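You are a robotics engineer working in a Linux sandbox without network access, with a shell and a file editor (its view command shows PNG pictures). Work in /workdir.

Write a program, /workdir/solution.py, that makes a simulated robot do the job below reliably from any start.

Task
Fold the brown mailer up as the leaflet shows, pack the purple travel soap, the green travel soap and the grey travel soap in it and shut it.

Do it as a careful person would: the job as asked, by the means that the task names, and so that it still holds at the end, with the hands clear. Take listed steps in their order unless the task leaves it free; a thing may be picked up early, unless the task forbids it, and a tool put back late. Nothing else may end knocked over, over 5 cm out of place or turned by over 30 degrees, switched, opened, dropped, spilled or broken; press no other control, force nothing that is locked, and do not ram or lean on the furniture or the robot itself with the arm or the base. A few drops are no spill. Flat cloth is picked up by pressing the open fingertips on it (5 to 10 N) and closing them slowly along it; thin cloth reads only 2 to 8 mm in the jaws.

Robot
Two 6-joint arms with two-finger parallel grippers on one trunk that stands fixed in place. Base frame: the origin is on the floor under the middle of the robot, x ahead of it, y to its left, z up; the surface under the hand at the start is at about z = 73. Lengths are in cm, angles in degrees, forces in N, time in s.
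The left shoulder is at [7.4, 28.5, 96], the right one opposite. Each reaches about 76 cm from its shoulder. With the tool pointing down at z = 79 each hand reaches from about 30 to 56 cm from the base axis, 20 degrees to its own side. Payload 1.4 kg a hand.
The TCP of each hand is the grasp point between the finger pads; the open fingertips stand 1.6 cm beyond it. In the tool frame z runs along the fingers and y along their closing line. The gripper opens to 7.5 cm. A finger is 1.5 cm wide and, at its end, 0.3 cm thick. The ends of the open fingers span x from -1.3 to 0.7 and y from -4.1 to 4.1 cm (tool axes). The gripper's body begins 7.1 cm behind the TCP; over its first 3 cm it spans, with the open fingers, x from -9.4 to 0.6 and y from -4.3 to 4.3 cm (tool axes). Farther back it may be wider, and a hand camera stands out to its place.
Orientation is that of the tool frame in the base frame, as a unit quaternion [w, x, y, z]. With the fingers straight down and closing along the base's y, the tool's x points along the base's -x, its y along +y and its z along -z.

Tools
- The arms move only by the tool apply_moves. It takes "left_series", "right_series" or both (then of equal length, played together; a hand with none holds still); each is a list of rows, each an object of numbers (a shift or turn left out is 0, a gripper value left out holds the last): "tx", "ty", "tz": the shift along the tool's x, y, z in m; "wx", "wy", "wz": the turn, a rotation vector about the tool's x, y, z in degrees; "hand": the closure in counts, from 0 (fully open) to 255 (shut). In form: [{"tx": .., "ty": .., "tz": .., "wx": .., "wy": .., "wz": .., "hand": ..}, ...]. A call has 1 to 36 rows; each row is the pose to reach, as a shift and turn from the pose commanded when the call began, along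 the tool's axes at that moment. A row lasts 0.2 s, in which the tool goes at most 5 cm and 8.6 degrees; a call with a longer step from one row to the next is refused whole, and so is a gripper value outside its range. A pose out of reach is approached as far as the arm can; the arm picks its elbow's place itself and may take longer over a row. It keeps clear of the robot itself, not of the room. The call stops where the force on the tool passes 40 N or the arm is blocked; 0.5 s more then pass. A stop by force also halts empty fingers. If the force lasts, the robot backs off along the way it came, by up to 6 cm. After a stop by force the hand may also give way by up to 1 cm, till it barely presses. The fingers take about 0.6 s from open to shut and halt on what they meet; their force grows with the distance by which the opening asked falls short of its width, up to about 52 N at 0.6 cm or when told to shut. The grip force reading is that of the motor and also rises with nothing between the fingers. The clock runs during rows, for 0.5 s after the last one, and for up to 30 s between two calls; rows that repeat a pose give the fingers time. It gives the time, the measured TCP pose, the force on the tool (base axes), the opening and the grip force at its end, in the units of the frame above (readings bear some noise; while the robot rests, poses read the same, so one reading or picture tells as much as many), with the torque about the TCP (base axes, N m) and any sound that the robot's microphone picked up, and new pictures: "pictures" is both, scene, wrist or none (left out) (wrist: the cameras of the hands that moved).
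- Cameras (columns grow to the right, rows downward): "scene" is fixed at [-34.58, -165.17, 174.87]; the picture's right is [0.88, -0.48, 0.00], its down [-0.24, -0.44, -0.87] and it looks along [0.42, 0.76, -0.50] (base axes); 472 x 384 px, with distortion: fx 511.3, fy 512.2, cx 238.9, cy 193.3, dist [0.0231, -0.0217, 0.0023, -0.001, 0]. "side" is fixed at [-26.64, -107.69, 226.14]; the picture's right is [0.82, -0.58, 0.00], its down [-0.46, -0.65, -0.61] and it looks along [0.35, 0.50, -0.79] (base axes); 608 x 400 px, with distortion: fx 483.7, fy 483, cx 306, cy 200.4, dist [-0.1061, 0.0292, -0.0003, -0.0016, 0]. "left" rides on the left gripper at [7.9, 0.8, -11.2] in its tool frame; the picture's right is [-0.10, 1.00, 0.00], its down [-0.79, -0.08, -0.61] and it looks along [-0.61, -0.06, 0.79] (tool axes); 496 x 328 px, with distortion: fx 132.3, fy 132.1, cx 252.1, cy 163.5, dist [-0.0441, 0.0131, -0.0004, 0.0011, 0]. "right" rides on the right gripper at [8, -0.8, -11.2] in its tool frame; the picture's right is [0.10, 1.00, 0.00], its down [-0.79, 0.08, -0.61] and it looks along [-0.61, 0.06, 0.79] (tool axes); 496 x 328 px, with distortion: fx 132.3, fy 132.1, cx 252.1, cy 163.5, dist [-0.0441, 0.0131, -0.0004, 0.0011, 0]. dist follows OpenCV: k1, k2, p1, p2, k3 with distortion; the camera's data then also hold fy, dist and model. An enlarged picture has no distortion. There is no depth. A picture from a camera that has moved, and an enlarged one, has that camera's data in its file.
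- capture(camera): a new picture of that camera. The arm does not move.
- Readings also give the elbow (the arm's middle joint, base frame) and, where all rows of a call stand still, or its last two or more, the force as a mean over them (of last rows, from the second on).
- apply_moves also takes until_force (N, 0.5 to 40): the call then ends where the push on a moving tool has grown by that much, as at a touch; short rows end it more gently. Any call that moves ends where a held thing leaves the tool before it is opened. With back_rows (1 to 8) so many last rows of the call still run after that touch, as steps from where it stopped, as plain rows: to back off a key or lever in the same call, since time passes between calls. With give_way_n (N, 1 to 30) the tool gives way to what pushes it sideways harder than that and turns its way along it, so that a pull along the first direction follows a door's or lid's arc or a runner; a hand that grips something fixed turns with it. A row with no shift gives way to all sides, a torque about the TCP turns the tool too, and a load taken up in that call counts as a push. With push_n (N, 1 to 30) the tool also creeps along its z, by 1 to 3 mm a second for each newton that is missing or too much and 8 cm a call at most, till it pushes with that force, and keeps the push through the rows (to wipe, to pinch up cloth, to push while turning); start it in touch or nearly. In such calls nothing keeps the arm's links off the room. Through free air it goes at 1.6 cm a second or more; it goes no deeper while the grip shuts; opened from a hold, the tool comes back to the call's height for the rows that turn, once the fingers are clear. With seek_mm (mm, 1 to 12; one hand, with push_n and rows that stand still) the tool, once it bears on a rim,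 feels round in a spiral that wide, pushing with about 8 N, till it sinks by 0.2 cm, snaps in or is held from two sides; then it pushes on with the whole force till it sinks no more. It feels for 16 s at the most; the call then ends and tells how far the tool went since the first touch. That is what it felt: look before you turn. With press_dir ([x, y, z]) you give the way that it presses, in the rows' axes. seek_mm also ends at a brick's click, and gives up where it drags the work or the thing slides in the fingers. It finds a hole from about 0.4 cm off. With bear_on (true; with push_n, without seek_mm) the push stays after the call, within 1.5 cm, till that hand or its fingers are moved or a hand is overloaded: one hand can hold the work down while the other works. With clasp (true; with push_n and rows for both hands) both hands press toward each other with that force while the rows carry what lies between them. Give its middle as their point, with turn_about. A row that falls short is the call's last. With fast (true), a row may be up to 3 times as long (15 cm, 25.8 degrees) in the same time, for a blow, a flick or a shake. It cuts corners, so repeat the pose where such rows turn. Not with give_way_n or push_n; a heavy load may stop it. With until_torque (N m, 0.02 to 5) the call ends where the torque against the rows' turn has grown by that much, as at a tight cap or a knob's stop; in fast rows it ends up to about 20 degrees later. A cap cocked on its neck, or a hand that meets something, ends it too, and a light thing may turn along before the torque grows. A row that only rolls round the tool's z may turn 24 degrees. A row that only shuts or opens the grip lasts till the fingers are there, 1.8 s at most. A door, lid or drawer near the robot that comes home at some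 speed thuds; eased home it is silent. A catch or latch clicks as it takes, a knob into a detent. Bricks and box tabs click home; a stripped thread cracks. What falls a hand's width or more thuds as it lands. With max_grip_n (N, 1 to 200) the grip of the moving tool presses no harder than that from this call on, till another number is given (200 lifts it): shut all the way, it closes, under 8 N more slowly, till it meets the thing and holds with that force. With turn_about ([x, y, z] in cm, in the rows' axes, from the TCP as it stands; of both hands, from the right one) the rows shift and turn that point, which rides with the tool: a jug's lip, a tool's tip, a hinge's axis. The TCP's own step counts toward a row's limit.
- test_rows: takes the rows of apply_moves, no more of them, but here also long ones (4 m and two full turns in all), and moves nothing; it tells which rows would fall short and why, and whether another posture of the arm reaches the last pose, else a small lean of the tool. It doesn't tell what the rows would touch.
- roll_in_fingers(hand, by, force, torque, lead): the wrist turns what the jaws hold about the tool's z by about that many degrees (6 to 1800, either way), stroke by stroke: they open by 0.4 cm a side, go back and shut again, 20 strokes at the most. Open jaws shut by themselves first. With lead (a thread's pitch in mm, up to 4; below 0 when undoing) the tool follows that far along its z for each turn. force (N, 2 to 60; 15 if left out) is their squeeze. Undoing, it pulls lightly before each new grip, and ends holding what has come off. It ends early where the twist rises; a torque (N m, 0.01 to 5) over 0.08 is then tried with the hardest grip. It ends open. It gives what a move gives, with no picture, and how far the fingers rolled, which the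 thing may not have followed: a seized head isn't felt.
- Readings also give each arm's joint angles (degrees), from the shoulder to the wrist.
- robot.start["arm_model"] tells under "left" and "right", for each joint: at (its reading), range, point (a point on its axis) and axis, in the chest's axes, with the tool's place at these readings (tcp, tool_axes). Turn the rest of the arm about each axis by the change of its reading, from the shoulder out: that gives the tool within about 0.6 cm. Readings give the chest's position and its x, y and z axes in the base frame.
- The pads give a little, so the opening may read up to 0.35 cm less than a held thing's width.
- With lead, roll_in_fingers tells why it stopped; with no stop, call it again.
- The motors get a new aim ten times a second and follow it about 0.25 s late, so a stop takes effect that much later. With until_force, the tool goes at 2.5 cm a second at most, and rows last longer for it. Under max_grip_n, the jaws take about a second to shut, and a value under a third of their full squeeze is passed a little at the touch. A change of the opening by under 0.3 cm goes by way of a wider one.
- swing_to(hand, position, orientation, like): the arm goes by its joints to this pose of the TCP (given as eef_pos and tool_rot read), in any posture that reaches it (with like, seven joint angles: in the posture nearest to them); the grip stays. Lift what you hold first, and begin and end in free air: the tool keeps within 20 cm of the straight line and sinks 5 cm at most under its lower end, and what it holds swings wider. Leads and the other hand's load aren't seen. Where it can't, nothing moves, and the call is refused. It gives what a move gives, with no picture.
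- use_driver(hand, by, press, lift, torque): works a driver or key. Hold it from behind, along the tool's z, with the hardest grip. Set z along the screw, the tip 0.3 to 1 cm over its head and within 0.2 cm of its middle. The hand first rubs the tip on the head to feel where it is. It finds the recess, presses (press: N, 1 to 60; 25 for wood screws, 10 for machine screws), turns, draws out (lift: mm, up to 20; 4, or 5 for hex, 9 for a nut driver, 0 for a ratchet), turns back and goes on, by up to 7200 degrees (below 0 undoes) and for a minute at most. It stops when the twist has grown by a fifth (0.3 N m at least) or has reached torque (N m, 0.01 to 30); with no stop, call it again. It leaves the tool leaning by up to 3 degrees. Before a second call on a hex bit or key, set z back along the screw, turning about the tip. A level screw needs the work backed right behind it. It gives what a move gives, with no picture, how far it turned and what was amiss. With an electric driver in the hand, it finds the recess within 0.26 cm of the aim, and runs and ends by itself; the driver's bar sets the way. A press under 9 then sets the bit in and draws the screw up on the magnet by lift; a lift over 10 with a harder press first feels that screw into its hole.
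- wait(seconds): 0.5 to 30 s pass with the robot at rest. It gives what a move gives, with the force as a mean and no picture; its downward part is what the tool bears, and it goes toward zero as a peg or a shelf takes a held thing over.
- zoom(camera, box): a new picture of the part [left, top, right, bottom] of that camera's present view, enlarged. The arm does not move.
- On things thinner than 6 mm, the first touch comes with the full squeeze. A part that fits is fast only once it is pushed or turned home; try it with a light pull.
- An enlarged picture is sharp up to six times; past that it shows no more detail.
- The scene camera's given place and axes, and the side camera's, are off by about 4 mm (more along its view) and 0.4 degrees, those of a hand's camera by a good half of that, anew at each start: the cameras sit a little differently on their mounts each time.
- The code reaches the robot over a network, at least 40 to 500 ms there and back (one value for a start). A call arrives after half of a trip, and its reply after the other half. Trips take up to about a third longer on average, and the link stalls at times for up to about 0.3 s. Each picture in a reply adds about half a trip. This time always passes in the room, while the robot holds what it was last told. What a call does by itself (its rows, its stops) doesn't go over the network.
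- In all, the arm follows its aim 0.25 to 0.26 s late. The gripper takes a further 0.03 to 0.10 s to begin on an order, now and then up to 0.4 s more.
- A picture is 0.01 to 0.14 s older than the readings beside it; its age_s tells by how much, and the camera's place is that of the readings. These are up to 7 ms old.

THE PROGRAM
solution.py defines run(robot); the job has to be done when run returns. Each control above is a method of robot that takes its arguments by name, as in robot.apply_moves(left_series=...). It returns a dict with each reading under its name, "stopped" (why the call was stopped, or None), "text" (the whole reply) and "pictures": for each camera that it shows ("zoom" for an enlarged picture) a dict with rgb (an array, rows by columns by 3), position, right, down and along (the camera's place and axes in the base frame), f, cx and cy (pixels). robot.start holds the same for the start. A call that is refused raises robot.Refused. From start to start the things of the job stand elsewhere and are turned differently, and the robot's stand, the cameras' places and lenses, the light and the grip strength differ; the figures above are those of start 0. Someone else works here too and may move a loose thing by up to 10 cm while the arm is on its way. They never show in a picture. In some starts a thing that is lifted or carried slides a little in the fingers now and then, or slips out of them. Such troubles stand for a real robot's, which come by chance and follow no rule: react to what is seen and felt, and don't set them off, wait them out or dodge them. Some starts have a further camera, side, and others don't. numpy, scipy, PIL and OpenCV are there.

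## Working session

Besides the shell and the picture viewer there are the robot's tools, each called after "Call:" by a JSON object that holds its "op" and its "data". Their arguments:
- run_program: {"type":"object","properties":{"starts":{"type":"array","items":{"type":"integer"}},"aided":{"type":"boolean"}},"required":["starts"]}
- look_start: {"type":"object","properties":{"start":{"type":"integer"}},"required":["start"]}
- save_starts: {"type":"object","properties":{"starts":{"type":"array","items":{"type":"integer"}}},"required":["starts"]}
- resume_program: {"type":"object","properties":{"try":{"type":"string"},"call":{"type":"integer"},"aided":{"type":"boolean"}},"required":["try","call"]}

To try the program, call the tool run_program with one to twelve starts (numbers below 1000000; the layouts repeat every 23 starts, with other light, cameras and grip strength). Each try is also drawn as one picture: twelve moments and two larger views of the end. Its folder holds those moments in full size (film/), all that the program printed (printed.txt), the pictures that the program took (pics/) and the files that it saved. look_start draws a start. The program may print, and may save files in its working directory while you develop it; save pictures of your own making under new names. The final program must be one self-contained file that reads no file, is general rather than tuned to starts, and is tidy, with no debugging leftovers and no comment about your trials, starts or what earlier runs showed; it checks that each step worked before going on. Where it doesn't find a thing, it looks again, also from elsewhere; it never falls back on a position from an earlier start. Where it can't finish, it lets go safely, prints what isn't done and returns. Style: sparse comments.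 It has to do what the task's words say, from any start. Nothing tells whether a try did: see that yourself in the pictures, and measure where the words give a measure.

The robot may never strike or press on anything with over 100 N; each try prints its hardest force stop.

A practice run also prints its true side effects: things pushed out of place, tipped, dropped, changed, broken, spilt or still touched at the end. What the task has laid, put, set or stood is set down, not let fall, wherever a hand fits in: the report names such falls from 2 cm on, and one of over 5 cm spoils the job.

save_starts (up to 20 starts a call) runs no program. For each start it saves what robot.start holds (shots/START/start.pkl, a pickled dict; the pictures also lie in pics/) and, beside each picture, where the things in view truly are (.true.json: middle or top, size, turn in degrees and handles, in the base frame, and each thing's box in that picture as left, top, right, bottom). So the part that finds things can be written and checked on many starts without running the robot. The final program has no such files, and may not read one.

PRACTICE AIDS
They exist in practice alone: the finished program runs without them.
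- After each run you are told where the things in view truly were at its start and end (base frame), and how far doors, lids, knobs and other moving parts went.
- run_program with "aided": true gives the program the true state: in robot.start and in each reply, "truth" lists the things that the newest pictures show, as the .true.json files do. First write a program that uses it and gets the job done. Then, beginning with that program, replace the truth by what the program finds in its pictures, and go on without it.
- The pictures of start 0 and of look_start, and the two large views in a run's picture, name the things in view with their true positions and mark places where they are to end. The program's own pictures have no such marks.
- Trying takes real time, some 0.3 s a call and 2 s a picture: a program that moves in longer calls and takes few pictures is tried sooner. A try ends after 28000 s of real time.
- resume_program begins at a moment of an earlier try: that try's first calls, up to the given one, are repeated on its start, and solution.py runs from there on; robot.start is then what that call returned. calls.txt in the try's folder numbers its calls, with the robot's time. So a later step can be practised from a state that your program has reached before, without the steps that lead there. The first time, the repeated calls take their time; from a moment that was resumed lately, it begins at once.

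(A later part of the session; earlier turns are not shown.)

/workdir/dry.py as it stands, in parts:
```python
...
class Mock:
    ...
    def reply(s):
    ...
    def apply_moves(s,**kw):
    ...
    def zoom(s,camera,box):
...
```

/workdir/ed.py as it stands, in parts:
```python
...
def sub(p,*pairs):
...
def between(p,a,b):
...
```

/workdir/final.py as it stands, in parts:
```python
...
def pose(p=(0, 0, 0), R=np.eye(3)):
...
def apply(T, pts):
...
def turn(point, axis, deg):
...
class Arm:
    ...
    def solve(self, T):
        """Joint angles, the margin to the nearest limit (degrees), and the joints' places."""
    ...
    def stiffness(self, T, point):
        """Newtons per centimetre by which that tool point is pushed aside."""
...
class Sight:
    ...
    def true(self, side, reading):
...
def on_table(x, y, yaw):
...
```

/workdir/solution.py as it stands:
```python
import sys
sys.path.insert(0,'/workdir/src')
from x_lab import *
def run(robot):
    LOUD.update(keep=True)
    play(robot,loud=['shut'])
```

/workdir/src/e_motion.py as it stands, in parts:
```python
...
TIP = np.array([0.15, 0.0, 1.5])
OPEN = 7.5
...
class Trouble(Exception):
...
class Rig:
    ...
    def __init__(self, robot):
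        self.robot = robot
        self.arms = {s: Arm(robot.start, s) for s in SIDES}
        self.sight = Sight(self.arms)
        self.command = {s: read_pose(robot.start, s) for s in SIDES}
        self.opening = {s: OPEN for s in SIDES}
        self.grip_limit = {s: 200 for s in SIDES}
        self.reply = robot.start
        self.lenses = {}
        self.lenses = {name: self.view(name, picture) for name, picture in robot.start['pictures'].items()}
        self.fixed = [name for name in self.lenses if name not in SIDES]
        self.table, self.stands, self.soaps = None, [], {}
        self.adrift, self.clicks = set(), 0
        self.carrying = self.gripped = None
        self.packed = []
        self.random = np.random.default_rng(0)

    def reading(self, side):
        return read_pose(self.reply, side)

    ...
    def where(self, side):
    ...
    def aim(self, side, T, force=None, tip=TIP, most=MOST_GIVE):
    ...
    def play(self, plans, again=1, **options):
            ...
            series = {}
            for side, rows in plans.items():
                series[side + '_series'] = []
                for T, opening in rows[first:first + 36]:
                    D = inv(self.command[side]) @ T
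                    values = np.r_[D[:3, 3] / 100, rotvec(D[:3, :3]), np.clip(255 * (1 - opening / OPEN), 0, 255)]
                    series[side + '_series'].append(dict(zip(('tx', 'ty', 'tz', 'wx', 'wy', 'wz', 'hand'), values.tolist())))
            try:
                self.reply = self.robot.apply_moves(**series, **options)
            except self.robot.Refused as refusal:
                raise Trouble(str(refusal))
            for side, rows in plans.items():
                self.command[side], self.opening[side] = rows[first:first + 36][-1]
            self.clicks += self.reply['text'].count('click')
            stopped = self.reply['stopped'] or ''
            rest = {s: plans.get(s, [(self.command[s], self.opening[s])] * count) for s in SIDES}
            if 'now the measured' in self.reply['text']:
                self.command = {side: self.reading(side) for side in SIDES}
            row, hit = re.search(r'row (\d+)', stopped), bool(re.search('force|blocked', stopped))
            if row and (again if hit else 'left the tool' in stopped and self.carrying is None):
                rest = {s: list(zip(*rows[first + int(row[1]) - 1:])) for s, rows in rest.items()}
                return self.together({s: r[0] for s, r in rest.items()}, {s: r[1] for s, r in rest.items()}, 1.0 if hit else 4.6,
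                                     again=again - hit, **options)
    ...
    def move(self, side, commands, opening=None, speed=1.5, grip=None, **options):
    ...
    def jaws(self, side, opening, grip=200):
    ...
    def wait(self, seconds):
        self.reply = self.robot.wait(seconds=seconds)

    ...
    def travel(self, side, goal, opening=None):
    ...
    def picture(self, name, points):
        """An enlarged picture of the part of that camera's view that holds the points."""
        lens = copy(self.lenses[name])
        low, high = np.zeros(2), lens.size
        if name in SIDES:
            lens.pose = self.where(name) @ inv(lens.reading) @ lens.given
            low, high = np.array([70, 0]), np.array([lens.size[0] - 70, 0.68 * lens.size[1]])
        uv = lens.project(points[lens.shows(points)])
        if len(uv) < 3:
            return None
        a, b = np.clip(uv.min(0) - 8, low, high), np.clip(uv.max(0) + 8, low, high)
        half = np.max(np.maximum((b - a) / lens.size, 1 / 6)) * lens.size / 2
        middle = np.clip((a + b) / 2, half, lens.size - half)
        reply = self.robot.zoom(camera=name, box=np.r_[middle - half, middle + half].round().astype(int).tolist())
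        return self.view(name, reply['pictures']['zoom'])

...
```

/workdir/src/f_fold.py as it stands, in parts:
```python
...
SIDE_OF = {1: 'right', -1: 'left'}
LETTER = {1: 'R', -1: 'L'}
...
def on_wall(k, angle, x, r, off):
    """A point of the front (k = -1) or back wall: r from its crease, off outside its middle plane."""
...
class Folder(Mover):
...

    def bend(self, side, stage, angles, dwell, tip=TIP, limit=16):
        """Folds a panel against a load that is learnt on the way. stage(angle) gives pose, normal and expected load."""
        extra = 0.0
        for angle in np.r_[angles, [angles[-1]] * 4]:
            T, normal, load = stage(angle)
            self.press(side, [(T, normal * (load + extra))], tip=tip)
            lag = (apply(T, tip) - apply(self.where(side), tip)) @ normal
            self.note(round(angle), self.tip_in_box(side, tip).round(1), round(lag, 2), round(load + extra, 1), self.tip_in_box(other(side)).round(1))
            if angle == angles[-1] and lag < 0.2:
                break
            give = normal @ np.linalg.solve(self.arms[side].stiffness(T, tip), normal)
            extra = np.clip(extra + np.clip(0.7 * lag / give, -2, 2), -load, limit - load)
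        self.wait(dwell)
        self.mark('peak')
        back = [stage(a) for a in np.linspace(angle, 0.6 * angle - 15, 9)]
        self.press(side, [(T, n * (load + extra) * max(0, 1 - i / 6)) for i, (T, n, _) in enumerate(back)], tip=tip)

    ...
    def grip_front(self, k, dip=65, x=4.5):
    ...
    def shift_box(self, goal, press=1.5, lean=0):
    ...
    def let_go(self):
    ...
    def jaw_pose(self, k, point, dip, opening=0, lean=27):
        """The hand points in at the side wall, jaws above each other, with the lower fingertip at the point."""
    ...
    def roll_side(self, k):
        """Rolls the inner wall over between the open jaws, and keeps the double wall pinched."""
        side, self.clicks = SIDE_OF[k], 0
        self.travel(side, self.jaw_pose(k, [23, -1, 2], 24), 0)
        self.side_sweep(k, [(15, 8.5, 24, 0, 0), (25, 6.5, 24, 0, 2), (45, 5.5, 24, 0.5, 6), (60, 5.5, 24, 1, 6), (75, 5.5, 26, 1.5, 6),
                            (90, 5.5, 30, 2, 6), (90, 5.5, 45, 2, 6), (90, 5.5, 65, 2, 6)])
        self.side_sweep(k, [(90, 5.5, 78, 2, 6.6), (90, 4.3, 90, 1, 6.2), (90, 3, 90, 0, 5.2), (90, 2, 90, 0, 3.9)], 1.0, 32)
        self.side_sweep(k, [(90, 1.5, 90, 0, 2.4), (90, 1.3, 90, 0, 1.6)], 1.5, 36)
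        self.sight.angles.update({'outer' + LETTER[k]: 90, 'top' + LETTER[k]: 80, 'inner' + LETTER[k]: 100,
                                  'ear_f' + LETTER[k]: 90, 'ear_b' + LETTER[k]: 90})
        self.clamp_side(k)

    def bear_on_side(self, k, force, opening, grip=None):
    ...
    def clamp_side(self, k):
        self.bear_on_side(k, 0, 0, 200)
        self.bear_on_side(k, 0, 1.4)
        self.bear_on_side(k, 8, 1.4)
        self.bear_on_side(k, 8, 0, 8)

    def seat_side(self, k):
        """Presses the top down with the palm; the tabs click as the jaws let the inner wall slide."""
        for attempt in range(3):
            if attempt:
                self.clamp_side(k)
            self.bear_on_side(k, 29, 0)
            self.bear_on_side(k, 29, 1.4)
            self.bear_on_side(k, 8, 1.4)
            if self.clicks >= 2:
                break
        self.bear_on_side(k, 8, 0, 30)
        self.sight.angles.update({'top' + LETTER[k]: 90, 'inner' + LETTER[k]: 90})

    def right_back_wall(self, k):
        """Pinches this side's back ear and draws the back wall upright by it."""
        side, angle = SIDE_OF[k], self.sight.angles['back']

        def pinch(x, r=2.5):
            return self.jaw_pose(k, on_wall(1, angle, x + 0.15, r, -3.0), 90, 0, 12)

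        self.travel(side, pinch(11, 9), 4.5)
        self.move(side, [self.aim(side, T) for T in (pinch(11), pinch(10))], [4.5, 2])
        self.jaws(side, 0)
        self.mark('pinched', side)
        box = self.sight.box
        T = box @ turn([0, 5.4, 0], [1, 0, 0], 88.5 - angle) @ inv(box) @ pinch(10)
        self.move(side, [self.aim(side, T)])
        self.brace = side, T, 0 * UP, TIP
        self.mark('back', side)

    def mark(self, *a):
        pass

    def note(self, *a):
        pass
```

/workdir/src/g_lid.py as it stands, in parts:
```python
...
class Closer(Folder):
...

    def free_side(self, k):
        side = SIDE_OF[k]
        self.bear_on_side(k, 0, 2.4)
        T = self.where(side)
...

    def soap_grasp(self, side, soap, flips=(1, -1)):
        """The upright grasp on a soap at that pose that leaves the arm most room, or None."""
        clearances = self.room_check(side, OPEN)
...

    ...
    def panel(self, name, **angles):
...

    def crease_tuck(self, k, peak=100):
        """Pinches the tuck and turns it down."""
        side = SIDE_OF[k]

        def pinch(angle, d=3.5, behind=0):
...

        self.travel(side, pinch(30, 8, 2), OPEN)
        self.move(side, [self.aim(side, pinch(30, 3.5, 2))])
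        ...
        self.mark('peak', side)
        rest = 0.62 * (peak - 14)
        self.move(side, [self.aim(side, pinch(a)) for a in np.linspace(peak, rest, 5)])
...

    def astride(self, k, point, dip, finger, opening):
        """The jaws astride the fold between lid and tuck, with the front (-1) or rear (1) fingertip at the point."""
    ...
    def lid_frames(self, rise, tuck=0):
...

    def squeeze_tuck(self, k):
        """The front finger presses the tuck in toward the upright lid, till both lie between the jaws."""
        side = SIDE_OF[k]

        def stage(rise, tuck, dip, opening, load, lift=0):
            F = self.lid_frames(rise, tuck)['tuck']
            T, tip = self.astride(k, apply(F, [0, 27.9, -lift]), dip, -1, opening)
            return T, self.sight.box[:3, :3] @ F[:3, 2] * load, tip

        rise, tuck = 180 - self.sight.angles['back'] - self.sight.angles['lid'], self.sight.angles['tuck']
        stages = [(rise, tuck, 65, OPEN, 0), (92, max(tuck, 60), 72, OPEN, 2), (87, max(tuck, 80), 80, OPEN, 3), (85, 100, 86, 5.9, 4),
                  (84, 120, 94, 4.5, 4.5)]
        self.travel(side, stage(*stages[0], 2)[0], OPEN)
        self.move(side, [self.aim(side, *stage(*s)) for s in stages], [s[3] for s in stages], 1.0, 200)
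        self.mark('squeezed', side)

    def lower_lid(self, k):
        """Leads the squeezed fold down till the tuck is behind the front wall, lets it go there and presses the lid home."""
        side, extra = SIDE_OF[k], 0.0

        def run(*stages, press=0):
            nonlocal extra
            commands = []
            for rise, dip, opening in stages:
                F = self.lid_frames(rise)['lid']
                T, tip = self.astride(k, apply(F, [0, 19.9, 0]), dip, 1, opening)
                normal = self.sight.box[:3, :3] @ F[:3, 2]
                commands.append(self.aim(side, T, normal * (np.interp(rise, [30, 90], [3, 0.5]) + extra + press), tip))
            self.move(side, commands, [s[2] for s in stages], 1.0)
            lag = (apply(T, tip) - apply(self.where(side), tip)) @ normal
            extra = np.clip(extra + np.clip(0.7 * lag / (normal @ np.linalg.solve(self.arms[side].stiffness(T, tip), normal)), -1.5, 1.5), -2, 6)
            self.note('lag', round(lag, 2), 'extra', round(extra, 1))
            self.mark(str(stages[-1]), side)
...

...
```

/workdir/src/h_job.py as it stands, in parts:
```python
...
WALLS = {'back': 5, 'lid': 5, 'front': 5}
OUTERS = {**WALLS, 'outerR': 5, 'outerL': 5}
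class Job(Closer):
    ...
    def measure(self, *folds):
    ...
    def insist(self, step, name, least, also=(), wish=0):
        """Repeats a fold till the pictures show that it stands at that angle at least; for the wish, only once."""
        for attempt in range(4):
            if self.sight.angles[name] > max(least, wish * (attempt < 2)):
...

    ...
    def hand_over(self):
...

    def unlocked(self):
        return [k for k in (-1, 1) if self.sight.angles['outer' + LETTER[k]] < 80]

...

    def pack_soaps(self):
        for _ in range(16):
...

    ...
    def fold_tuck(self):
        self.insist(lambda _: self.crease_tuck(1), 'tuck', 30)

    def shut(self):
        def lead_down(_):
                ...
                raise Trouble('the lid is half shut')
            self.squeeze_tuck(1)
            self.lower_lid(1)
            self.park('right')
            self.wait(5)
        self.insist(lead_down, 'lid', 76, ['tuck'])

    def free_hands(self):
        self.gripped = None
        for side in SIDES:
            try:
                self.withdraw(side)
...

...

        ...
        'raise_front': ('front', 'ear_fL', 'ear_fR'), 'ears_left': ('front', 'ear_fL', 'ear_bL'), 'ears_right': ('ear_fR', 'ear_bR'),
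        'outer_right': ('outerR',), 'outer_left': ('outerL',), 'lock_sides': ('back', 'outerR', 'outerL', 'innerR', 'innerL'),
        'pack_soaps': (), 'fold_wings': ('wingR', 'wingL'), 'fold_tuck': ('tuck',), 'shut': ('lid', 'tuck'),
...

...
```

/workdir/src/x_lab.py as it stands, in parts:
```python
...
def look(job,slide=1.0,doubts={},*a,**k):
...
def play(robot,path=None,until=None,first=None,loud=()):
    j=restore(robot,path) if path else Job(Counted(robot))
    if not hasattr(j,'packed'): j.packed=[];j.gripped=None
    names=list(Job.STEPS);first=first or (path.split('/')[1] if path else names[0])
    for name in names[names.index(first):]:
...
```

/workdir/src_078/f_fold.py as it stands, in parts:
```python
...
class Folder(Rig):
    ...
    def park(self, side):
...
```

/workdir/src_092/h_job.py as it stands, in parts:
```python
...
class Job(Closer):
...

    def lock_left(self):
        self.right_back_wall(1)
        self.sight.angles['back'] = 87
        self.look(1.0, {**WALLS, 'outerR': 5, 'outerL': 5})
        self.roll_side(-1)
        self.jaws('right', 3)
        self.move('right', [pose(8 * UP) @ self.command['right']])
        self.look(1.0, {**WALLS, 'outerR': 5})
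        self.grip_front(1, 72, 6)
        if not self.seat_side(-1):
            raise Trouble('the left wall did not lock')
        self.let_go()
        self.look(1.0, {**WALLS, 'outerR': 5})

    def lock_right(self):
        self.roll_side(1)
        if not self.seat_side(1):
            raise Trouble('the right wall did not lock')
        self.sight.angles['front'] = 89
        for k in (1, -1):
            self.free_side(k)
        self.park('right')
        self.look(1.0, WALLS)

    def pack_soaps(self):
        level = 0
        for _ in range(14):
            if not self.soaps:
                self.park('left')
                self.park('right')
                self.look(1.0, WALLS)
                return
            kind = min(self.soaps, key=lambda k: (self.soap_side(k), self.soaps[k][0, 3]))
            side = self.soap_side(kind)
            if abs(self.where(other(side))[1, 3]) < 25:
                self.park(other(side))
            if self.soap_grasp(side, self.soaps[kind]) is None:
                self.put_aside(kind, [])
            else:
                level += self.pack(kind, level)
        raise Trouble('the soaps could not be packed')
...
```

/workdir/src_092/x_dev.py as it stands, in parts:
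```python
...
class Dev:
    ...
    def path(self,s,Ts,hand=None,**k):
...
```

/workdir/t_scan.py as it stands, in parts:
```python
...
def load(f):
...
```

```bash
cd /workdir; cat > fz.py <<'EOF'
import sys,re,ast
d,h,a,b=sys.argv[1],sys.argv[2],int(sys.argv[3]),int(sys.argv[4])
clicks={int(l.split()[1]):l.count('click') for l in open('runs/'+d+'/log.txt') if l.strip().startswith('!')}
out=[]
for l in open('runs/'+d+'/forces.txt'):
    n=int(l.split()[0])
    if a<=n<=b:
        t=[ast.literal_eval(x) for x in re.findall(r"\('[lr]'.*?\]\)",l)][h=='r']
        out.append('%d:%s w%.2f g%d%s'%(n,','.join('%d'%round(v) for v in t[1]),t[2],t[3],'*'*clicks.get(n,0)))
print(d,' | '.join(out))
EOF
python3 fz.py 102_start51 l 389 425; python3 fz.py 102_start53 l 285 322;python3 fz.py 102_start53 l 340 352; python3 fz.py 102_start57 l 295 332;python3 fz.py 102_start57 r 334 366; python3 fz.py 102_start59 l 289 312;  python3 fz.py 102_start47 l 284 308
```

```text
102_start51 389:-1,-1,1 w0.00 g41 | 390:-2,5,1 w6.02 g1 | 391:0,1,2 w3.68 g0 | 392:-1,-1,2 w1.62 g1 | 393:-3,1,7 w0.84 g57 | 394:-2,1,4 w1.22 g3 | 395:-2,0,8 w1.44 g0 | 396:-1,1,11 w1.16 g8 | 397:-1,1,10 w1.16 g7 | 398:-2,1,10 w1.16 g7 | 402:-2,0,8 w1.12 g6 | 403:-1,1,9 w1.12 g5 | 404:-2,2,9 w1.12 g5 | 405:0,0,9 w1.12 g5 | 406:-1,0,10 w1.10 g4 | 407:-4,3,29 w1.04 g24 | 408:-3,2,28 w1.44 g0 | 409:0,-1,9 w1.42 g0 | 410:-3,2,4 w0.86 g38 | 411:-1,1,1 w1.36 g0 | 412:-1,0,12 w1.36 g0 | 413:-2,0,8 w0.86 g49 | 414:-2,-1,28 w0.86 g37 | 415:-2,0,30 w1.36 g0 | 416:-1,0,8 w1.36 g0 | 417:-2,0,2 w0.86 g37 | 418:-1,1,0 w1.36 g0 | 419:-2,2,9 w1.36 g0 | 420:-1,1,10 w1.22 g4 | 421:-2,2,27 w1.20 g3 | 422:-2,1,27 w1.40 g0 | 423:-2,1,10 w1.40 g0 | 424:-1,0,10 w0.86 g39 | 425:-1,1,10 w0.84 g39
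102_start53 285:0,0,1 w0.00 g37 | 286:-2,2,0 w6.00 g1 | 287:1,0,4 w3.95 g1 | 288:-2,1,6 w1.67 g5 | 289:-3,0,7 w0.84 g51 | 290:-1,0,2 w1.63 g3 | 291:0,0,7 w1.41 g0 | 292:0,0,10 w1.25 g5 | 293:-1,0,9 w1.22 g4 | 294:-1,0,9 w1.22 g4 | 298:-1,0,9 w1.10 g5 | 299:0,0,8 w1.10 g4 | 300:0,0,9 w1.10 g4 | 301:0,0,8 w1.10 g4 | 302:0,0,9 w1.10 g4 | 303:-1,0,26 w1.10 g4 | 304:-1,-1,27 w1.56 g0 | 305:-2,2,10 w1.37 g0 | 306:-3,2,4 w0.87 g21 | 307:-2,0,4 w1.41 g1 | 308:0,0,11 w1.41 g0 | 309:-1,2,12 w1.18 g8 | 310:-2,2,26 w1.14 g6 | 311:0,0,25 w1.41 g0 | 312:-1,2,10 w1.44 g0 | 313:-2,3,4 w0.84 g51 | 314:-1,2,2 w1.75 g0 | 315:-2,1,10 w1.41 g0 | 316:-2,1,11 w1.10 g5 | 317:0,0,25 w1.10 g4 | 318:2,-2,24 w1.37 g0 | 319:0,-1,11 w1.41 g0 | 320:-2,2,12 w0.87 g34 | 321:-1,0,11 w0.87 g34 | 322:0,0,11 w0.87 g34
102_start53 340:-2,3,13 w0.87 g34 | 341:0,2,12 w0.87 g34 | 342:-2,2,4 w2.36 g0 | 343:1,0,-1 w2.39 g1 | 344:-1,1,-1 w2.39 g2
102_start57 295:-1,-1,1 w0.00 g36 | 296:0,2,0 w6.03 g0 | 297:-1,-1,4 w3.89 g0 | 298:-1,1,6 w1.68 g5 | 299:0,-2,4 w0.87 g49 | 300:1,-1,1 w1.39 g0 | 301:0,-1,9 w1.36 g0 | 302:0,-1,9 w1.28 g4 | 303:1,-1,8 w1.28 g4 | 304:1,1,9 w1.25 g5 | 308:-1,-1,9 w1.25 g4 | 309:0,-2,8 w1.25 g4 | 310:0,-1,10 w1.22 g7 | 311:0,0,10 w1.19 g6 | 312:0,-1,9 w1.16 g5 | 313:3,5,25 w1.25 g10 | 314:1,0,23 w1.68 g0 | 315:2,2,8 w1.51 g2 | 316:2,-1,2 w0.84 g50 | 317:2,-1,2 w1.45 g0 | 318:1,0,7 w1.36 g0 | 319:0,2,10 w1.07 g6 | 320:2,0,26 w1.04 g6 | 321:1,-1,25 w1.45 g0 | 322:1,-1,8 w1.45 g0 | 323:-2,2,1 w0.90 g19 | 324:1,0,1 w1.39 g1 | 325:2,0,8 w1.39 g0 | 326:1,2,9 w1.07 g7 | 327:0,2,25 w1.04 g5 | 328:0,1,28 w1.51 g0 | 329:1,0,8 w1.48 g0 | 330:1,0,8 w0.87 g29 | 331:0,0,9 w0.87 g29 | 332:0,0,9 w0.87 g29
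102_start57 336:-1,1,0 w0.00 g36 | 337:1,0,0 w0.00 g36 | 338:-2,-4,0 w6.00 g0 | 339:0,-1,2 w3.92 g1 | 340:0,1,2 w1.88 g1 | 341:0,-1,2 w1.62 g1 | 342:-2,0,3 w0.84 g51 | 343:-2,0,3 w1.19 g1 | 344:0,-1,11 w1.39 g0 | 345:1,-2,11 w1.16 g7 | 346:1,0,25 w1.13 g6 | 347:1,0,26 w1.42 g0 | 348:0,0,10 w1.45 g0 | 349:-3,-2,3 w0.87 g29 | 350:0,0,3 w1.39 g0 | 351:1,0,10 w1.39 g0 | 352:0,-1,11 w1.13 g8 | 353:0,0,25 w1.10 g7 | 354:-1,1,25 w1.39 g0 | 355:-2,-2,10 w1.42 g0 | 356:0,0,5 w0.84 g51 | 357:-1,-1,1 w1.19 g1 | 358:0,-1,10 w1.45 g2 | 359:-1,-2,11 w1.28 g9 | 360:-1,0,26 w1.25 g8 | 361:1,2,27 w1.86 g0 | 362:-2,-1,10 w1.39 g3 | 363:-1,-1,11 w0.87 g35 | 364:0,0,4 w2.38 g0 | 365:1,1,-1 w2.35 g0 | 366:0,-1,1 w2.35 g0
102_start59 289:-1,-1,2 w0.00 g40 | 290:-2,5,1 w6.08 g2 | 291:0,1,4 w3.94 g1 | 292:-2,0,7 w1.64 g7 | 293:-2,0,8 w0.85 g55 | 294:0,0,1 w1.39 g1 | 295:1,0,10 w1.42 g3 | 296:0,1,8 w1.15 g8 | 297:1,0,8 w1.13 g6 | 298:1,-1,8 w1.10 g5 | 302:2,-2,8 w0.94 g6 | 303:1,0,8 w0.94 g6 | 304:0,-1,9 w0.94 g6 | 305:0,-1,8 w0.95 g7 | 306:1,0,7 w0.95 g7 | 307:3,3,22 w0.99 g10** | 308:5,1,23 w1.39 g0 | 309:2,1,6 w1.39 g0 | 310:3,2,8 w0.86 g37 | 311:2,3,8 w0.86 g37 | 312:2,2,7 w0.86 g37
102_start47 284:0,-1,1 w0.00 g39 | 285:-1,2,0 w6.07 g1 | 286:1,0,3 w3.89 g0 | 287:1,-2,0 w1.94 g0 | 288:-2,0,2 w1.94 g0 | 289:-2,-1,7 w0.85 g54 | 290:0,0,2 w1.44 g0 | 291:-2,0,9 w1.44 g0 | 292:0,0,7 w1.03 g5 | 293:0,0,8 w1.01 g5 | 294:-1,0,10 w1.01 g5 | 298:-2,0,10 w0.86 g30 | 299:0,0,10 w0.86 g30 | 300:-2,0,11 w0.86 g30 | 301:-1,0,10 w0.86 g30 | 302:0,0,9 w0.86 g29 | 303:-8,2,30 w0.88 g30 | 304:-3,0,30 w1.39 g0** | 305:-3,0,9 w1.37 g0 | 306:-3,1,11 w0.88 g27 | 307:-2,1,11 w0.88 g27 | 308:-2,1,11 w0.88 g26
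```

```bash
cd /workdir; grep -l "f29" runs/*/log.txt | tail -5; f=$(grep -l "f29" runs/*/log.txt | tail -1); sed -e ':a;N;$!ba;s/\n      tip/ tip/g' $f | sed -E "s/'//g; s/  +/ /g; s/: / /g" | sed -n '/next lock_sides/,/next pack/p' | python3 -c "
import sys,re
for l in sys.stdin:
    if l.startswith('#'):
        a=dict(re.findall(r'(\w+) (-?\d+)[,}]',l[l.find('{'):]))
        print(l[:l.find('([')],{k:v for k,v in a.items() if k[:3] in('top','inn','bac','fro','out')},l[l.find('tip'):].strip())
    else: print(l.strip()[:100])
" | tr -d "'" | cut -c1-190 | head -40
```

```text
(no output)
```

```bash
cd /workdir; grep -hE "look" runs/102_start{51,53,57,50}/log.txt | grep -E "topL" | awk '$2<425' | sed -E 's/.*true//; s/ear_f. [0-9/]+//g' | cut -c1-140 | head -24; python3 - <<'EOF'
import json,glob
for f in sorted(glob.glob('/workdir/shots/0/pics/*.true.json'))[:4]:
    for t in json.load(open(f)):
        if isinstance(t,dict) and ('ear' in t['name'] or 'inner' in t['name'] or 'top' in t['name']): print({k:v for k,v in t.items() if k in('name','size')})
    break
EOF
```

```text
 ([41.6, -0.6], -93.0) 0.91 front 80/? back 89/? topL 80/69 innerL 100/108
 ([42.8, -1.8], -96.0) 0.85 front 82/? back 84/?  topL 80/69 innerL 100/108
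 ([43.0, -1.9], -96.0) 0.85 front 90/89 back 84/82  topL 90/70 innerL 90/110
 ([40.6, -1.1], -89.0) 0.79 front 82/? back 83/82 topL 80/69 innerL 100/108
 ([40.5, -1.1], -89.0) 0.79 front 90/90 back 82/82 topL 90/70 innerL 90/110
 ([39.6, -1.3], -92.0) 0.74 front 85/86 back 83/82 outerR 49/? topR 90/41 outerL 91/90 topL 90/74 innerL 90/105
 ([39.6, -1.3], -92.0) 0.76 front 85/? back 83/? outerR 52/50 topR 90/41 innerR 12/64 outerL 89/90 topL 90/74 innerL 97/105
 ([40.3, 0.7], -91.0) 0.69 front 91/91 back 82/82 topL 90/74 innerL 97/106
 ([41.2, -1.5], -90.0) 0.86 front 81/? back 85/84 topL 80/69 innerL 100/109
 ([41.2, -1.5], -90.0) 0.88 front 90/90 back 83/82 topL 90/81 innerL 90/99
 ([40.9, -1.1], -90.0) 0.96 front 86/87 back 85/83 outerR 89/? outerL 90/90 topL 90/81 innerL 90/99
```

```bash
cd /workdir; sed -n '/next fold_tuck/,$p' runs/102_start59/log.txt | sed -E "s/'//g; s/  +/ /g; s/: / /g" | cut -c1-150 | head -12; sed -n '/next fold_tuck/,$p' runs/102_start48/log.txt | sed -E "s/'//g; s/  +/ /g; s/: / /g" | cut -c1-150 | head -8; python3 fz.py 102_start59 r 439 456; ls runs/102_start59/snaps | tr '\n' ' '; python3 montage.py 4 0.75 runs/102_start59/snaps/04{51,55,57}.png runs/102_start48/snaps/05{09,13}.png runs/102_start50/snaps/049{4,8}.png runs/102_start62/snaps/0445.png
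```

```text
== next fold_tuck 439 t 794.7
 look 447 [42.5 -1.1] -90 true ([43.3, -0.7], -89.0) 0.91 front 88/89 back 91/90 tuck 36/35
# 451 fold_tuck ([43.3, -0.7], -89.0, 0) {}
== next shut 451 t 815.8
# 455 squeezed ([43.3, -0.7], -89.0, 0) {tuck 70, lid 16, wingR 90, wingL 86, topR 91, back 91, topL 89, front 89, innerR 89, ear_bR 90, outerR 90}
 tip [ 0.09 3.16 17.49] F [-2.8 3.6 -9.6] w 4.48
 lag -1.14 extra -0.8
# 457 (65, 81, 4.5) ([44.9, -0.4], -88.0, 0) {tuck 46, lid 55, wingR 90, front 89, topR 91, wingL 89, topL 89, back 91, innerR 89, ear_fR 90, outerR 9
 tip [-0.27 -1.06 13.66] F [-0.1 0.9 -2.2] w 4.48
 lag -1.21 extra -1.6
# 459 (50, 66, 4.5) ([44.9, -0.4], -88.0, 0) {tuck 45, lid 70, front 89, wingR 90, topR 91, wingL 89, topL 89, ear_fR 90, back 91, innerR 89, outerR 9
 tip [-0.21 -2.33 11.56] F [ 0.3 0.7 -0.8] w 4.48
== next fold_tuck 497 t 941.8
 ! 502 apply_moves right hand out of reach, approached as far as the arm can row 20 (row 20 the arm would meet the robots body; short by 1.4 cm and 2.
 look 505 [41.6 -2. ] -91 true ([41.9, -1.8], -91.0) 0.85 front 90/89 back 91/? tuck 39/39 topL 90/84
# 509 fold_tuck ([41.9, -1.8], -91.0, 0) {}
== next shut 509 t 965.6
# 514 squeezed ([41.9, -1.8], -91.0, 0) {tuck 106, lid 12, wingR 94, wingL 88, topR 88, back 91, topL 84, front 89, innerR 92, ear_bR 90, outerR 90}
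 tip [ 0.27 3.42 16.53] F [-2.6 3.3 -8.1] w 4.56
 lag -0.0 extra -0.0
102_start59 440:-1,-1,0 w3.53 g0 | 441:0,0,0 w7.51 g0 | 442:0,0,1 w7.51 g0 | 443:0,0,0 w4.52 g0 | 444:-2,-1,4 w0.25 g24 | 445:-1,0,0 w0.23 g23 | 446:-1,0,0 w4.03 g0 | 447:2,1,1 w4.03 g0 | 452:-2,-2,0 w4.03 g0 | 453:0,0,0 w7.51 g0 | 454:-5,-4,9 w4.48 g1 | 456:2,1,1 w4.48 g0
0011.png 0063.png 0097.png 0131.png 0174.png 0208.png 0237.png 0254.png 0280.png 0337.png 0393.png 0439.png 0451.png 0455.png 0457.png 0459.png 0461.png 0463.png 0465.png 0467.png 0469.png 0477.png 0487.png 0497.png 0507.png Traceback (most recent call last):
  File "/workdir/montage.py", line 17, in <module>
    montage(sys.argv[3:],'/workdir/v.png',int(sys.argv[1]),float(sys.argv[2]))
    ~~~~~~~^^^^^^^^^^^^^^^^^^^^^^^^^^^^^^^^^^^^^^^^^^^^^^^^^^^^^^^^^^^^^^^^^^^
  File "/workdir/montage.py", line 4, in montage
    ims=[Image.open(f).convert('RGB') if isinstance(f,str) else Image.fromarray(f) for f in files]
         ~~~~~~~~~~^^^
    fp = builtins.open(filename, "rb")
FileNotFoundError: [Errno 2] No such file or directory: 'runs/102_start48/snaps/0513.png'
```

View /workdir/v.png

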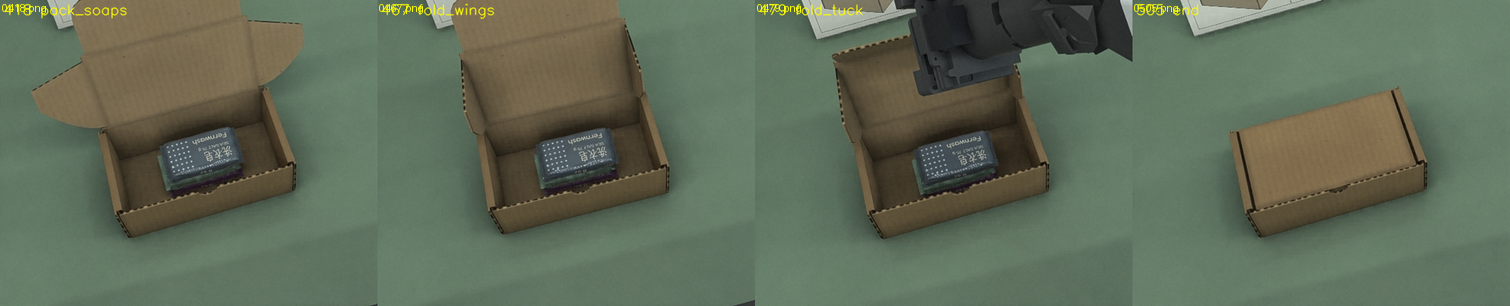

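```bash
cd /workdir; python3 montage.py 4 0.75 runs/102_start59/snaps/04{55,57}.png runs/102_start48/snaps/0514.png runs/102_start62/snaps/0445.png; grep -h -A1 squeezed runs/{099,10}*/log.txt | sed -E "s/'//g; s/  +/ /g; s/: / /g" | grep -v '^--' | paste - - | sed -E 's/, (wing|top|front|ear|inner|outer)[a-zA-Z_]* [0-9]+//g' | cut -c1-140; ./digest.sh | grep -A1 fold_tuck | grep -oE "\[[^]]*tuck[0-9]+[^]]*\]" | cut -c1-50 | grep -v lid8
```

```text
# 458 squeezed ([40.7, -0.1], -91.0, 0) {tuck 122, back 88}	 tip [ 0.13 4.18 15.43] F [-0.1 1.3 -3.9] w 4.51
# 451 squeezed ([40.9, 0.3], -91.0, 0) {tuck 125, lid 2, back 86}	 tip [ 0.24 4.39 15.3 ] F [-0.4 1. -3.2] w 4.52
# 483 squeezed ([42.1, -0.4], -87.0, 0) {tuck 124, lid 2, back 88}	 tip [ 0.3 3.66 15.05] F [-0.4 1.9 -3.5] w 4.51
# 441 squeezed ([42.9, -0.4], -92.0, 0) {tuck 114, lid 5, back 90}	 tip [ 0.2 3.27 16.01] F [-1.8 2.7 -6.3] w 4.45
# 467 squeezed ([40.3, -0.5], -89.0, 0) {tuck 115, lid 4, back 90}	 tip [ 0.3 4.35 16.72] F [-2.4 2.7 -8.8] w 4.54
# 514 squeezed ([41.9, -1.8], -91.0, 0) {tuck 106, lid 12, back 91}	 tip [ 0.27 3.42 16.53] F [-2.6 3.3 -8.1] w 4.56
# 498 squeezed ([41.1, -1.0], -91.0, 1) {tuck 122, back 90}	 tip [ 0.42 4.2 15.8 ] F [-1.6 2. -5.8] w 4.52
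# 612 squeezed ([41.2, -0.3], -90.0, 0) {tuck 116, lid 7, back 87}	 tip [ 0.22 3.42 15.46] F [-0.7 1.7 -4.3] w 4.56
# 455 squeezed ([43.3, -0.7], -89.0, 0) {tuck 70, lid 16, back 91}	 tip [ 0.09 3.16 17.49] F [-2.8 3.6 -9.6] w 4.48
# 445 squeezed ([41.7, -0.8], -92.0, 0) {tuck 120, lid 4, back 89}	 tip [ 0.12 3.34 15.18] F [-0.1 1.5 -3.2] w 4.51
[0.93 E1.2 -90 f88 b85 tuck43]
[0.93 -91 f88 b87 tuck45 topL90/81]
[0.91 E0.9 -90 f88 b91 tuck36]
[0.84 E0.9 -87 f87 b92 lid51 tuck46]
[0.89 -91 f88 b92 lid-18/-13 tuck48]
```

View /workdir/v.png

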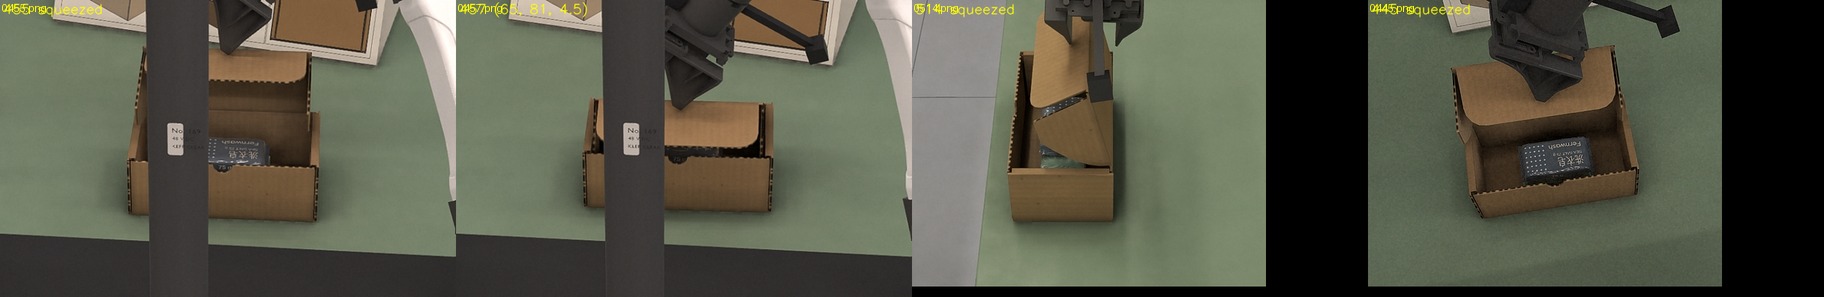

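```bash
cd /workdir; python3 fz.py 102_start51 r 70 190 | tr '|' '\n' | awk '{print $1,$2,$3,$4}' | awk '{w=($1 ~ /^102/)?$3:$2; if (w!=p) printf "%s %s %s| ", $1,$2,$3; p=w}' | cut -c1-1500; echo; grep -E "look|#" runs/102_start48/log.txt | awk '$2>425 && $2<462' | sed -E 's/topL.*innerL [0-9/]+//' | cut -c1-130; python3 fz.py 102_start48 r 436 446; python3 fz.py 102_start59 r 400 410
```

```text
102_start51 70:-1,0,0 w7.50| 77:-1,-1,19 w7.48 g0| 80:0,0,19 w6.62 g7| 81:0,1,15 w7.48 g0| 85:0,0,19 w7.30 g8| 86:0,0,19 w5.26 g0| 87:-1,-3,0 w7.50 g0| 98:-2,-2,18 w7.48 g0| 101:-1,-1,18 w6.66 g7| 102:0,1,14 w7.44 g0| 103:0,0,19 w7.46 g0| 106:1,0,18 w7.28 g7| 108:0,1,18 w5.72 g0| 109:0,0,17 w7.48 g0| 118:-2,-3,1 w7.50 g0| 131:-1,-1,20 w7.48 g0| 134:-1,0,19 w6.64 g10| 135:1,1,14 w7.44 g0| 136:-2,0,20 w7.46 g0| 139:0,3,18 w6.86 g10| 140:-1,-4,13 w7.48 g0| 144:-1,0,19 w7.14 g8| 145:-1,-1,19 w6.36 g0| 146:-2,-5,0 w7.48 g0| 170:0,1,17 w6.08 g10| 171:0,-1,15 w7.44 g0| 175:1,1,18 w6.68 g6| 176:0,0,15 w7.48 g0| 180:0,-1,19 w7.30 g7| 181:1,3,17 w7.04 g9| 183:0,1,18 w7.48 g0| 186:-1,-3,20 w7.50 g0| 190:0,1,17 w7.48 g0| 

# 428 pack_soaps ([41.9, -0.3], -93.0, 0) {}
  look 434 [41.3 -0.1] -91 true ([41.8, -0.1], -91.0) 0.86 front 88/90 back 85/84 
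  look 448 [40.7  0.7] -91 true ([40.9, 0.9], -91.0) 0.87 front 88/? back 92/? wingR 19/18 
  look 457 [40.5  0.8] -91 true ([40.7, 0.9], -91.0) 0.82 front 89/90 back 90/91 
102_start48 438:1,0,0 w0.00 g38 | 439:0,0,1 w0.00 g38 | 440:2,-1,-1 w3.66 g0 | 441:3,-2,1 w5.73 g0 | 442:-1,-1,0 w2.19 g0 | 443:0,-2,0 w2.19 g0 | 444:1,-1,0 w4.47 g0 | 445:2,0,0 w4.50 g0 | 446:0,0,0 w4.50 g0
102_start59 403:1,0,1 w0.00 g42 | 404:-3,0,0 w0.00 g43 | 405:2,-3,0 w3.65 g0 | 406:-2,-2,0 w5.69 g0 | 407:-2,-2,1 w2.14 g0 | 408:-1,-3,0 w2.14 g0 | 409:0,0,1 w4.54 g0 | 410:1,0,1 w4.54 g0
```

```bash
cd /workdir; cp -r src src_102; python3 - <<'EOF'
from ed import *
# ---- listening
sub('src/e_motion.py',
("""                self.reply = self.robot.apply_moves(**series, **options)
""","""                self.reply = self.listen(self.robot.apply_moves(**series, **options))
"""),
("""            self.clicks += self.reply['text'].count('click')
""",""),
("        self.reply = self.robot.wait(seconds=seconds)","        self.reply = self.listen(self.robot.wait(seconds=seconds))"),
("        reply = self.robot.zoom(camera=name, box=np.r_[middle - half, middle + half].round().astype(int).tolist())\n",
 "        reply = self.listen(self.robot.zoom(camera=name, box=np.r_[middle - half, middle + half].round().astype(int).tolist()))\n"),
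("""    def reading(self, side):
""","""    def listen(self, reply):
        self.clicks += reply['text'].count('click')
        return reply

    def reading(self, side):
"""),
("self.adrift, self.clicks = set(), 0","self.adrift, self.locked, self.clicks = set(), set(), 0"))
# ---- locking
sub('src/f_fold.py',
("""\"\"\"Rolls the inner wall over between the open jaws, and keeps the double wall pinched.\"\"\"""","""\"\"\"Rolls the inner wall over between the open jaws.\"\"\""""),
("""                                  'ear_f' + LETTER[k]: 90, 'ear_b' + LETTER[k]: 90})
        self.clamp_side(k)
""","""                                  'ear_f' + LETTER[k]: 90, 'ear_b' + LETTER[k]: 90})
"""),
("self.bear_on_side(k, 8, 0, 8)","self.bear_on_side(k, 8, 0, 20)"),
(between('src/f_fold.py','    def seat_side','    def mark'),'''    def seat_side(self, k):
        """Presses the top down with the palm; the tabs click as the jaws let the inner wall slide. Tells whether they did."""
        self.bear_on_side(k, 28, 0)
        self.bear_on_side(k, 28, 1.4)
        self.bear_on_side(k, 8, 1.4)
        self.bear_on_side(k, 8, 0, 30)
        if self.clicks >= 2:
            self.locked.add(k)
            self.sight.angles.update({'top' + LETTER[k]: 90, 'inner' + LETTER[k]: 90})
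        return k in self.locked

    def free_side(self, k):
        side = SIDE_OF[k]
        self.bear_on_side(k, 0, 2.4 if k in self.locked else 4.5)
        T = self.where(side)
        self.move(side, [self.aim(side, pose(d * UP - d * T[:3, 2] / 2) @ T) for d in (2, 7)], speed=2)
        if k not in self.locked:
            self.sight.angles.update({'outer' + LETTER[k]: 51, 'top' + LETTER[k]: 42, 'inner' + LETTER[k]: 66})

    def pinch_back_ear(self, k):
        side, angle = SIDE_OF[k], self.sight.angles['back']

        def pinch(x, r=2.5):
            return self.jaw_pose(k, on_wall(1, angle, x + 0.15, r, -3.0), 90, 0, 12)

        self.travel(side, pinch(11, 9), 4.5)
        self.move(side, [self.aim(side, T) for T in (pinch(11), pinch(10))], [4.5, 2])
        self.jaws(side, 0)
        self.brace = side, pinch(10), 0 * UP, TIP

    def right_back_wall(self):
        """Draws the back wall upright by the ear that is pinched."""
        side, T, *rest = self.brace
        box = self.sight.box
        T = box @ turn([0, 5.4, 0], [1, 0, 0], 89 - self.sight.angles['back']) @ inv(box) @ T
        self.move(side, [self.aim(side, T)])
        self.brace, self.sight.angles['back'] = (side, T, *rest), 88
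        self.mark('back', side)

'''))
sub('src/g_lid.py',(between('src/g_lid.py','    def free_side','    def soap_grasp'),''))
sub('src/h_job.py',(between('src/h_job.py','    def unlocked','    def pack_soaps'),'''    def lock_left(self):
        """The ears prop the double wall up unless their walls stand upright. So the right hand sets the back wall upright,
        the left hand pinches it fast in the double wall, and the right hand goes on to hold the front wall."""
        if -1 in self.locked:
            return
        for attempt in range(4):
            self.pinch_back_ear(1)
            if attempt:
                brace = self.brace
                self.bear_on_side(-1, 0, 1.8)
                self.brace = brace
            self.right_back_wall()
            if not attempt:
                self.look(1.0, OUTERS)
                self.roll_side(-1)
            for _ in range(3):
                self.look(1.0, WALLS)
                if self.sight.angles['back'] > 87:
                    break
                self.right_back_wall()
            self.clamp_side(-1)
            self.jaws('right', 3)
            self.move('right', [pose(8 * UP) @ self.command['right']])
            self.look(1.0, {**WALLS, 'outerR': 5})
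            if self.sight.angles['back'] < 86 and attempt < 2:
                continue
            self.grip_front(1, 72, 6)
            if not self.seat_side(-1) and attempt == 3:
                self.free_side(-1)
                raise Trouble('the left wall did not lock')
            self.let_go()
            self.look(1.0, {**WALLS, 'outerR': 5})
            if -1 in self.locked:
                self.side_held = True
                return

    def lock_right(self):
        if 1 not in self.locked:
            held, self.side_held = self.side_held, False
            if not held:
                self.grip_front(-1, 72, 6.5)
                self.shift_box(self.sight.box, 6)
            self.roll_side(1)
            for _ in range(4):
                self.clamp_side(1)
                if self.seat_side(1):
                    break
            self.sight.angles['front'] = 89
            self.free_side(1)
            if held:
                self.free_side(-1)
            self.park('right')
            self.hand_over()
            self.measure('outerR', 'outerL')
        self.locked = {k for k in self.locked if self.sight.angles['outer' + LETTER[k]] > 80}
        if len(self.locked) < 2:
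            raise Trouble('a side wall did not lock')

    def lock_sides(self):
        self.side_held = False
        self.lock_left()
        self.lock_right()

'''),
("'lock_sides': ('back', 'outerR', 'outerL', 'innerR', 'innerL')","'lock_sides': ('back', 'outerR', 'outerL')"),
("""        self.gripped = None
        for side in SIDES:
""","""        holders = [SIDE_OF[k] for k in self.locked] + list(self.gripped or ())[:1]
        self.gripped = None
        for side in sorted(SIDES, key=holders.count):
"""),
("self.insist(lambda _: self.crease_tuck(1), 'tuck', 30)","self.insist(lambda attempt: self.crease_tuck(1, 100 + 8 * attempt), 'tuck', 35, wish=46)"),
("""            self.squeeze_tuck(1)
            self.lower_lid(1)
            self.park('right')
            self.wait(5)
""","""            if self.squeeze_tuck(1):
                self.lower_lid(1)
            self.park('right')
            self.wait(5)
"""))
# tidier: no flag between the two locks
sub('src/h_job.py',
("""        if -1 in self.locked:
            return
        for attempt""","""        for attempt"""),
("""                self.side_held = True
""",""),
(between('src/h_job.py','    def lock_right','    def pack_soaps'),'''    def lock_right(self):
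        self.roll_side(1)
        for _ in range(4):
            self.clamp_side(1)
            if self.seat_side(1):
                break
        self.sight.angles['front'] = 89
        self.free_side(1)

    def lock_sides(self):
        if not self.locked:
            self.lock_left()
            self.lock_right()
            self.free_side(-1)
        elif 1 not in self.locked:
            self.grip_front(-1, 72, 6.5)
            self.shift_box(self.sight.box, 6)
            self.lock_right()
        self.park('right')
        self.hand_over()
        self.measure('outerR', 'outerL')
        if len(self.locked) < 2 or min(self.sight.angles['outerR'], self.sight.angles['outerL']) < 80:
            raise Trouble('a side wall did not lock')

'''))
# ---- tuck
sub('src/g_lid.py',
("""    def crease_tuck(self, k, peak=100):
        \"\"\"Pinches the tuck and turns it down.\"\"\"
        side = SIDE_OF[k]
""","""    def crease_tuck(self, k, peak):
        \"\"\"Pinches the tuck and turns it down.\"\"\"
        side, start = SIDE_OF[k], max(30, self.sight.angles['tuck'] + 10)
"""),
(between('src/g_lid.py',"        self.travel(side, pinch(30, 8, 2)","        rest = 0.62"),"""        behind = (start - self.sight.angles['tuck']) / 15
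        self.travel(side, pinch(start, 8, behind), OPEN)
        self.move(side, [self.aim(side, pinch(start, 3.5, behind))])
        self.move(side, [self.aim(side, pinch(start, 3.5, b)) for b in (behind / 2, 0)], [3, 0], 0.3, 20)
        self.move(side, [self.aim(side, pinch(a), -4 * u * self.panel('lid')[:3, 1]) for a, u in np.linspace([start, 0], [peak, 1], 8)])
        self.wait(7)
        self.mark('peak', side)
"""),
(between('src/g_lid.py','    def squeeze_tuck','    def lower_lid'),'''    def squeeze_tuck(self, k):
        """The front finger presses the tuck in, with the lid giving way, till both lie between the jaws. Tells whether they do."""
        side, extra, way = SIDE_OF[k], 0.0, []

        def stage(rise, tuck, opening, lift=0):
            F = self.lid_frames(rise, tuck)['tuck']
            T, tip = self.astride(k, apply(F, [0, 28.0, -lift]), 84, -1, opening)
            return T, tip, self.sight.box[:3, :3] @ F[:3, 2]

        rise, rest = 180 - self.sight.angles['back'] - self.sight.angles['lid'], self.sight.angles['tuck']
        low = np.clip(rise - 78 + rest, 70, 80)
        above = stage(rise, rest, OPEN, 2)[0]
        self.travel(side, above, OPEN)
        self.move(side, [self.aim(side, stage(rise, rest, OPEN)[0])], speed=1.0)
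        for share, tuck, opening in ((0.4, 0.7 * rest + 24, OPEN), (0.8, 0.4 * rest + 48, OPEN), (1, 88, OPEN), (1, 104, 6.8), (0.9, 120, 4.5)):
            T, tip, normal = stage(rise + share * (low - rise), tuck, opening)
            way.append(T)
            for _ in range(3):
                self.move(side, [self.aim(side, T, normal * (min(4.5, (tuck - rest) / 12) + extra), tip)], opening, 1.0, 200)
                lag, more = self.lag_behind(side, T, tip, normal)
                extra = np.clip(extra + np.clip(more, -1.5, 1.5), -2, 3)
                self.note('lag', round(lag, 2), 'extra', round(extra, 1))
                self.mark('squeeze %d' % tuck, side, tip)
                if lag < 0.7:
                    break
            if lag > 1.5:
                self.move(side, [self.aim(side, T) for T in way[::-1] + [above]], OPEN, 1.0)
                return False
        return True

'''),
("""            lag = (apply(T, tip) - apply(self.where(side), tip)) @ normal
            extra = np.clip(extra + np.clip(0.7 * lag / (normal @ np.linalg.solve(self.arms[side].stiffness(T, tip), normal)), -1.5, 1.5), -2, 6)
""","""            lag, more = self.lag_behind(side, T, tip, normal)
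            extra = np.clip(extra + np.clip(more, -1.5, 1.5), -2, 6)
"""))
sub('src/f_fold.py',
("""    def bend(self, side""","""    def lag_behind(self, side, T, tip, normal):
        \"\"\"How far the fingertip has fallen short of T along the normal, and the force that makes up for most of that.\"\"\"
        lag = (apply(T, tip) - apply(self.where(side), tip)) @ normal
        return lag, 0.7 * lag / (normal @ np.linalg.solve(self.arms[side].stiffness(T, tip), normal))

    def bend(self, side"""),
("            lag = (apply(T, tip) - apply(self.where(side), tip)) @ normal\n            self.note","            lag, more = self.lag_behind(side, T, tip, normal)\n            self.note"),
("""            give = normal @ np.linalg.solve(self.arms[side].stiffness(T, tip), normal)
            extra = np.clip(extra + np.clip(0.7 * lag / give, -2, 2), -load, limit - load)""","""            extra = np.clip(extra + np.clip(more, -2, 2), -load, limit - load)"""))
sub('src/x_lab.py',("    if not hasattr(j,'packed'): j.packed=[];j.gripped=None\n","    if not hasattr(j,'locked'): j.locked=set() if j.sight.angles['outerR']<80 else {1,-1}\n"))
EOF
grep -n "click\|locked" dry.py dry2.py | head; python3 dry2.py end 3 0 | tail -20
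```

```text
dry2.py:37:def seat(j,k): j.clicks=2;Folder.seat_side(j,k)
3 t 646 cpu 19 AT [43.  6.] ; PRY (2.7, 0.6, 10) ; @press:114/bend/bend_front NEAR 0.7; DONE 339 646.2 
0 t 634 cpu 18 AT [37.  2.] ; PRY (2.7, 0.17, 10) ; @pry:47/lift_front NEAR 2.5; @press:114/bend/lift_front NEAR 1.8; @lift_front:82 NEAR 2.1; @press:114/bend/bend_front NEAR 0.4; DONE 336 633.7 
```

```bash
cd /workdir; sed -i 's/def seat(j,k): j.clicks=2;Folder.seat_side(j,k)/def seat(j,k): j.clicks=2;return Folder.seat_side(j,k)/' dry2.py; cat > t_sq.py <<'EOF'
import sys,pickle;sys.path.insert(0,'src')
from x_lab import *
for run in ('102_start59','102_start48','102_start47','101_start29'):
  n,j=pickle.load(open('runs/%s/shut.pkl'%run,'rb'));j.__class__=Job
  for x in (39,42,45):
    j.sight.box=on_table(x,0,-90);o=[]
    for rise,tuck,w,lift in((106,42,7.5,2),(103,52,7.5,2),(90,62,7.5,0),(75,88,7.5,0),(75,120,4.5,0)):
        F=j.lid_frames(rise,tuck)['tuck'];T,tip=j.astride(1,apply(F,[0,28,-lift]),84,-1,w)
        o.append(round(j.arms['right'].solve(j.sight.aim('right',T))[1]))
    print(run,x,o)
EOF
python3 t_sq.py; sed -i "s/play(robot,loud=\['shut'\])/play(robot,loud=['shut','lock_sides'])/" solution.py; cat solution.py | tail -2
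```

```text
102_start59 39 [4, 9, 30, 47, 53]
102_start59 42 [-6, 0, 21, 38, 43]
102_start59 45 [-16, -10, 11, 28, 33]
102_start48 39 [3, 9, 30, 47, 52]
102_start48 42 [-6, -1, 20, 38, 43]
102_start48 45 [-16, -10, 11, 28, 33]
102_start47 39 [1, 7, 28, 45, 50]
102_start47 42 [-8, -3, 19, 36, 41]
102_start47 45 [-18, -13, 9, 26, 31]
101_start29 39 [2, 8, 29, 46, 51]
101_start29 42 [-7, -2, 19, 36, 41]
101_start29 45 [-17, -12, 10, 27, 32]
    LOUD.update(keep=True)
    play(robot,loud=['shut','lock_sides'])
```

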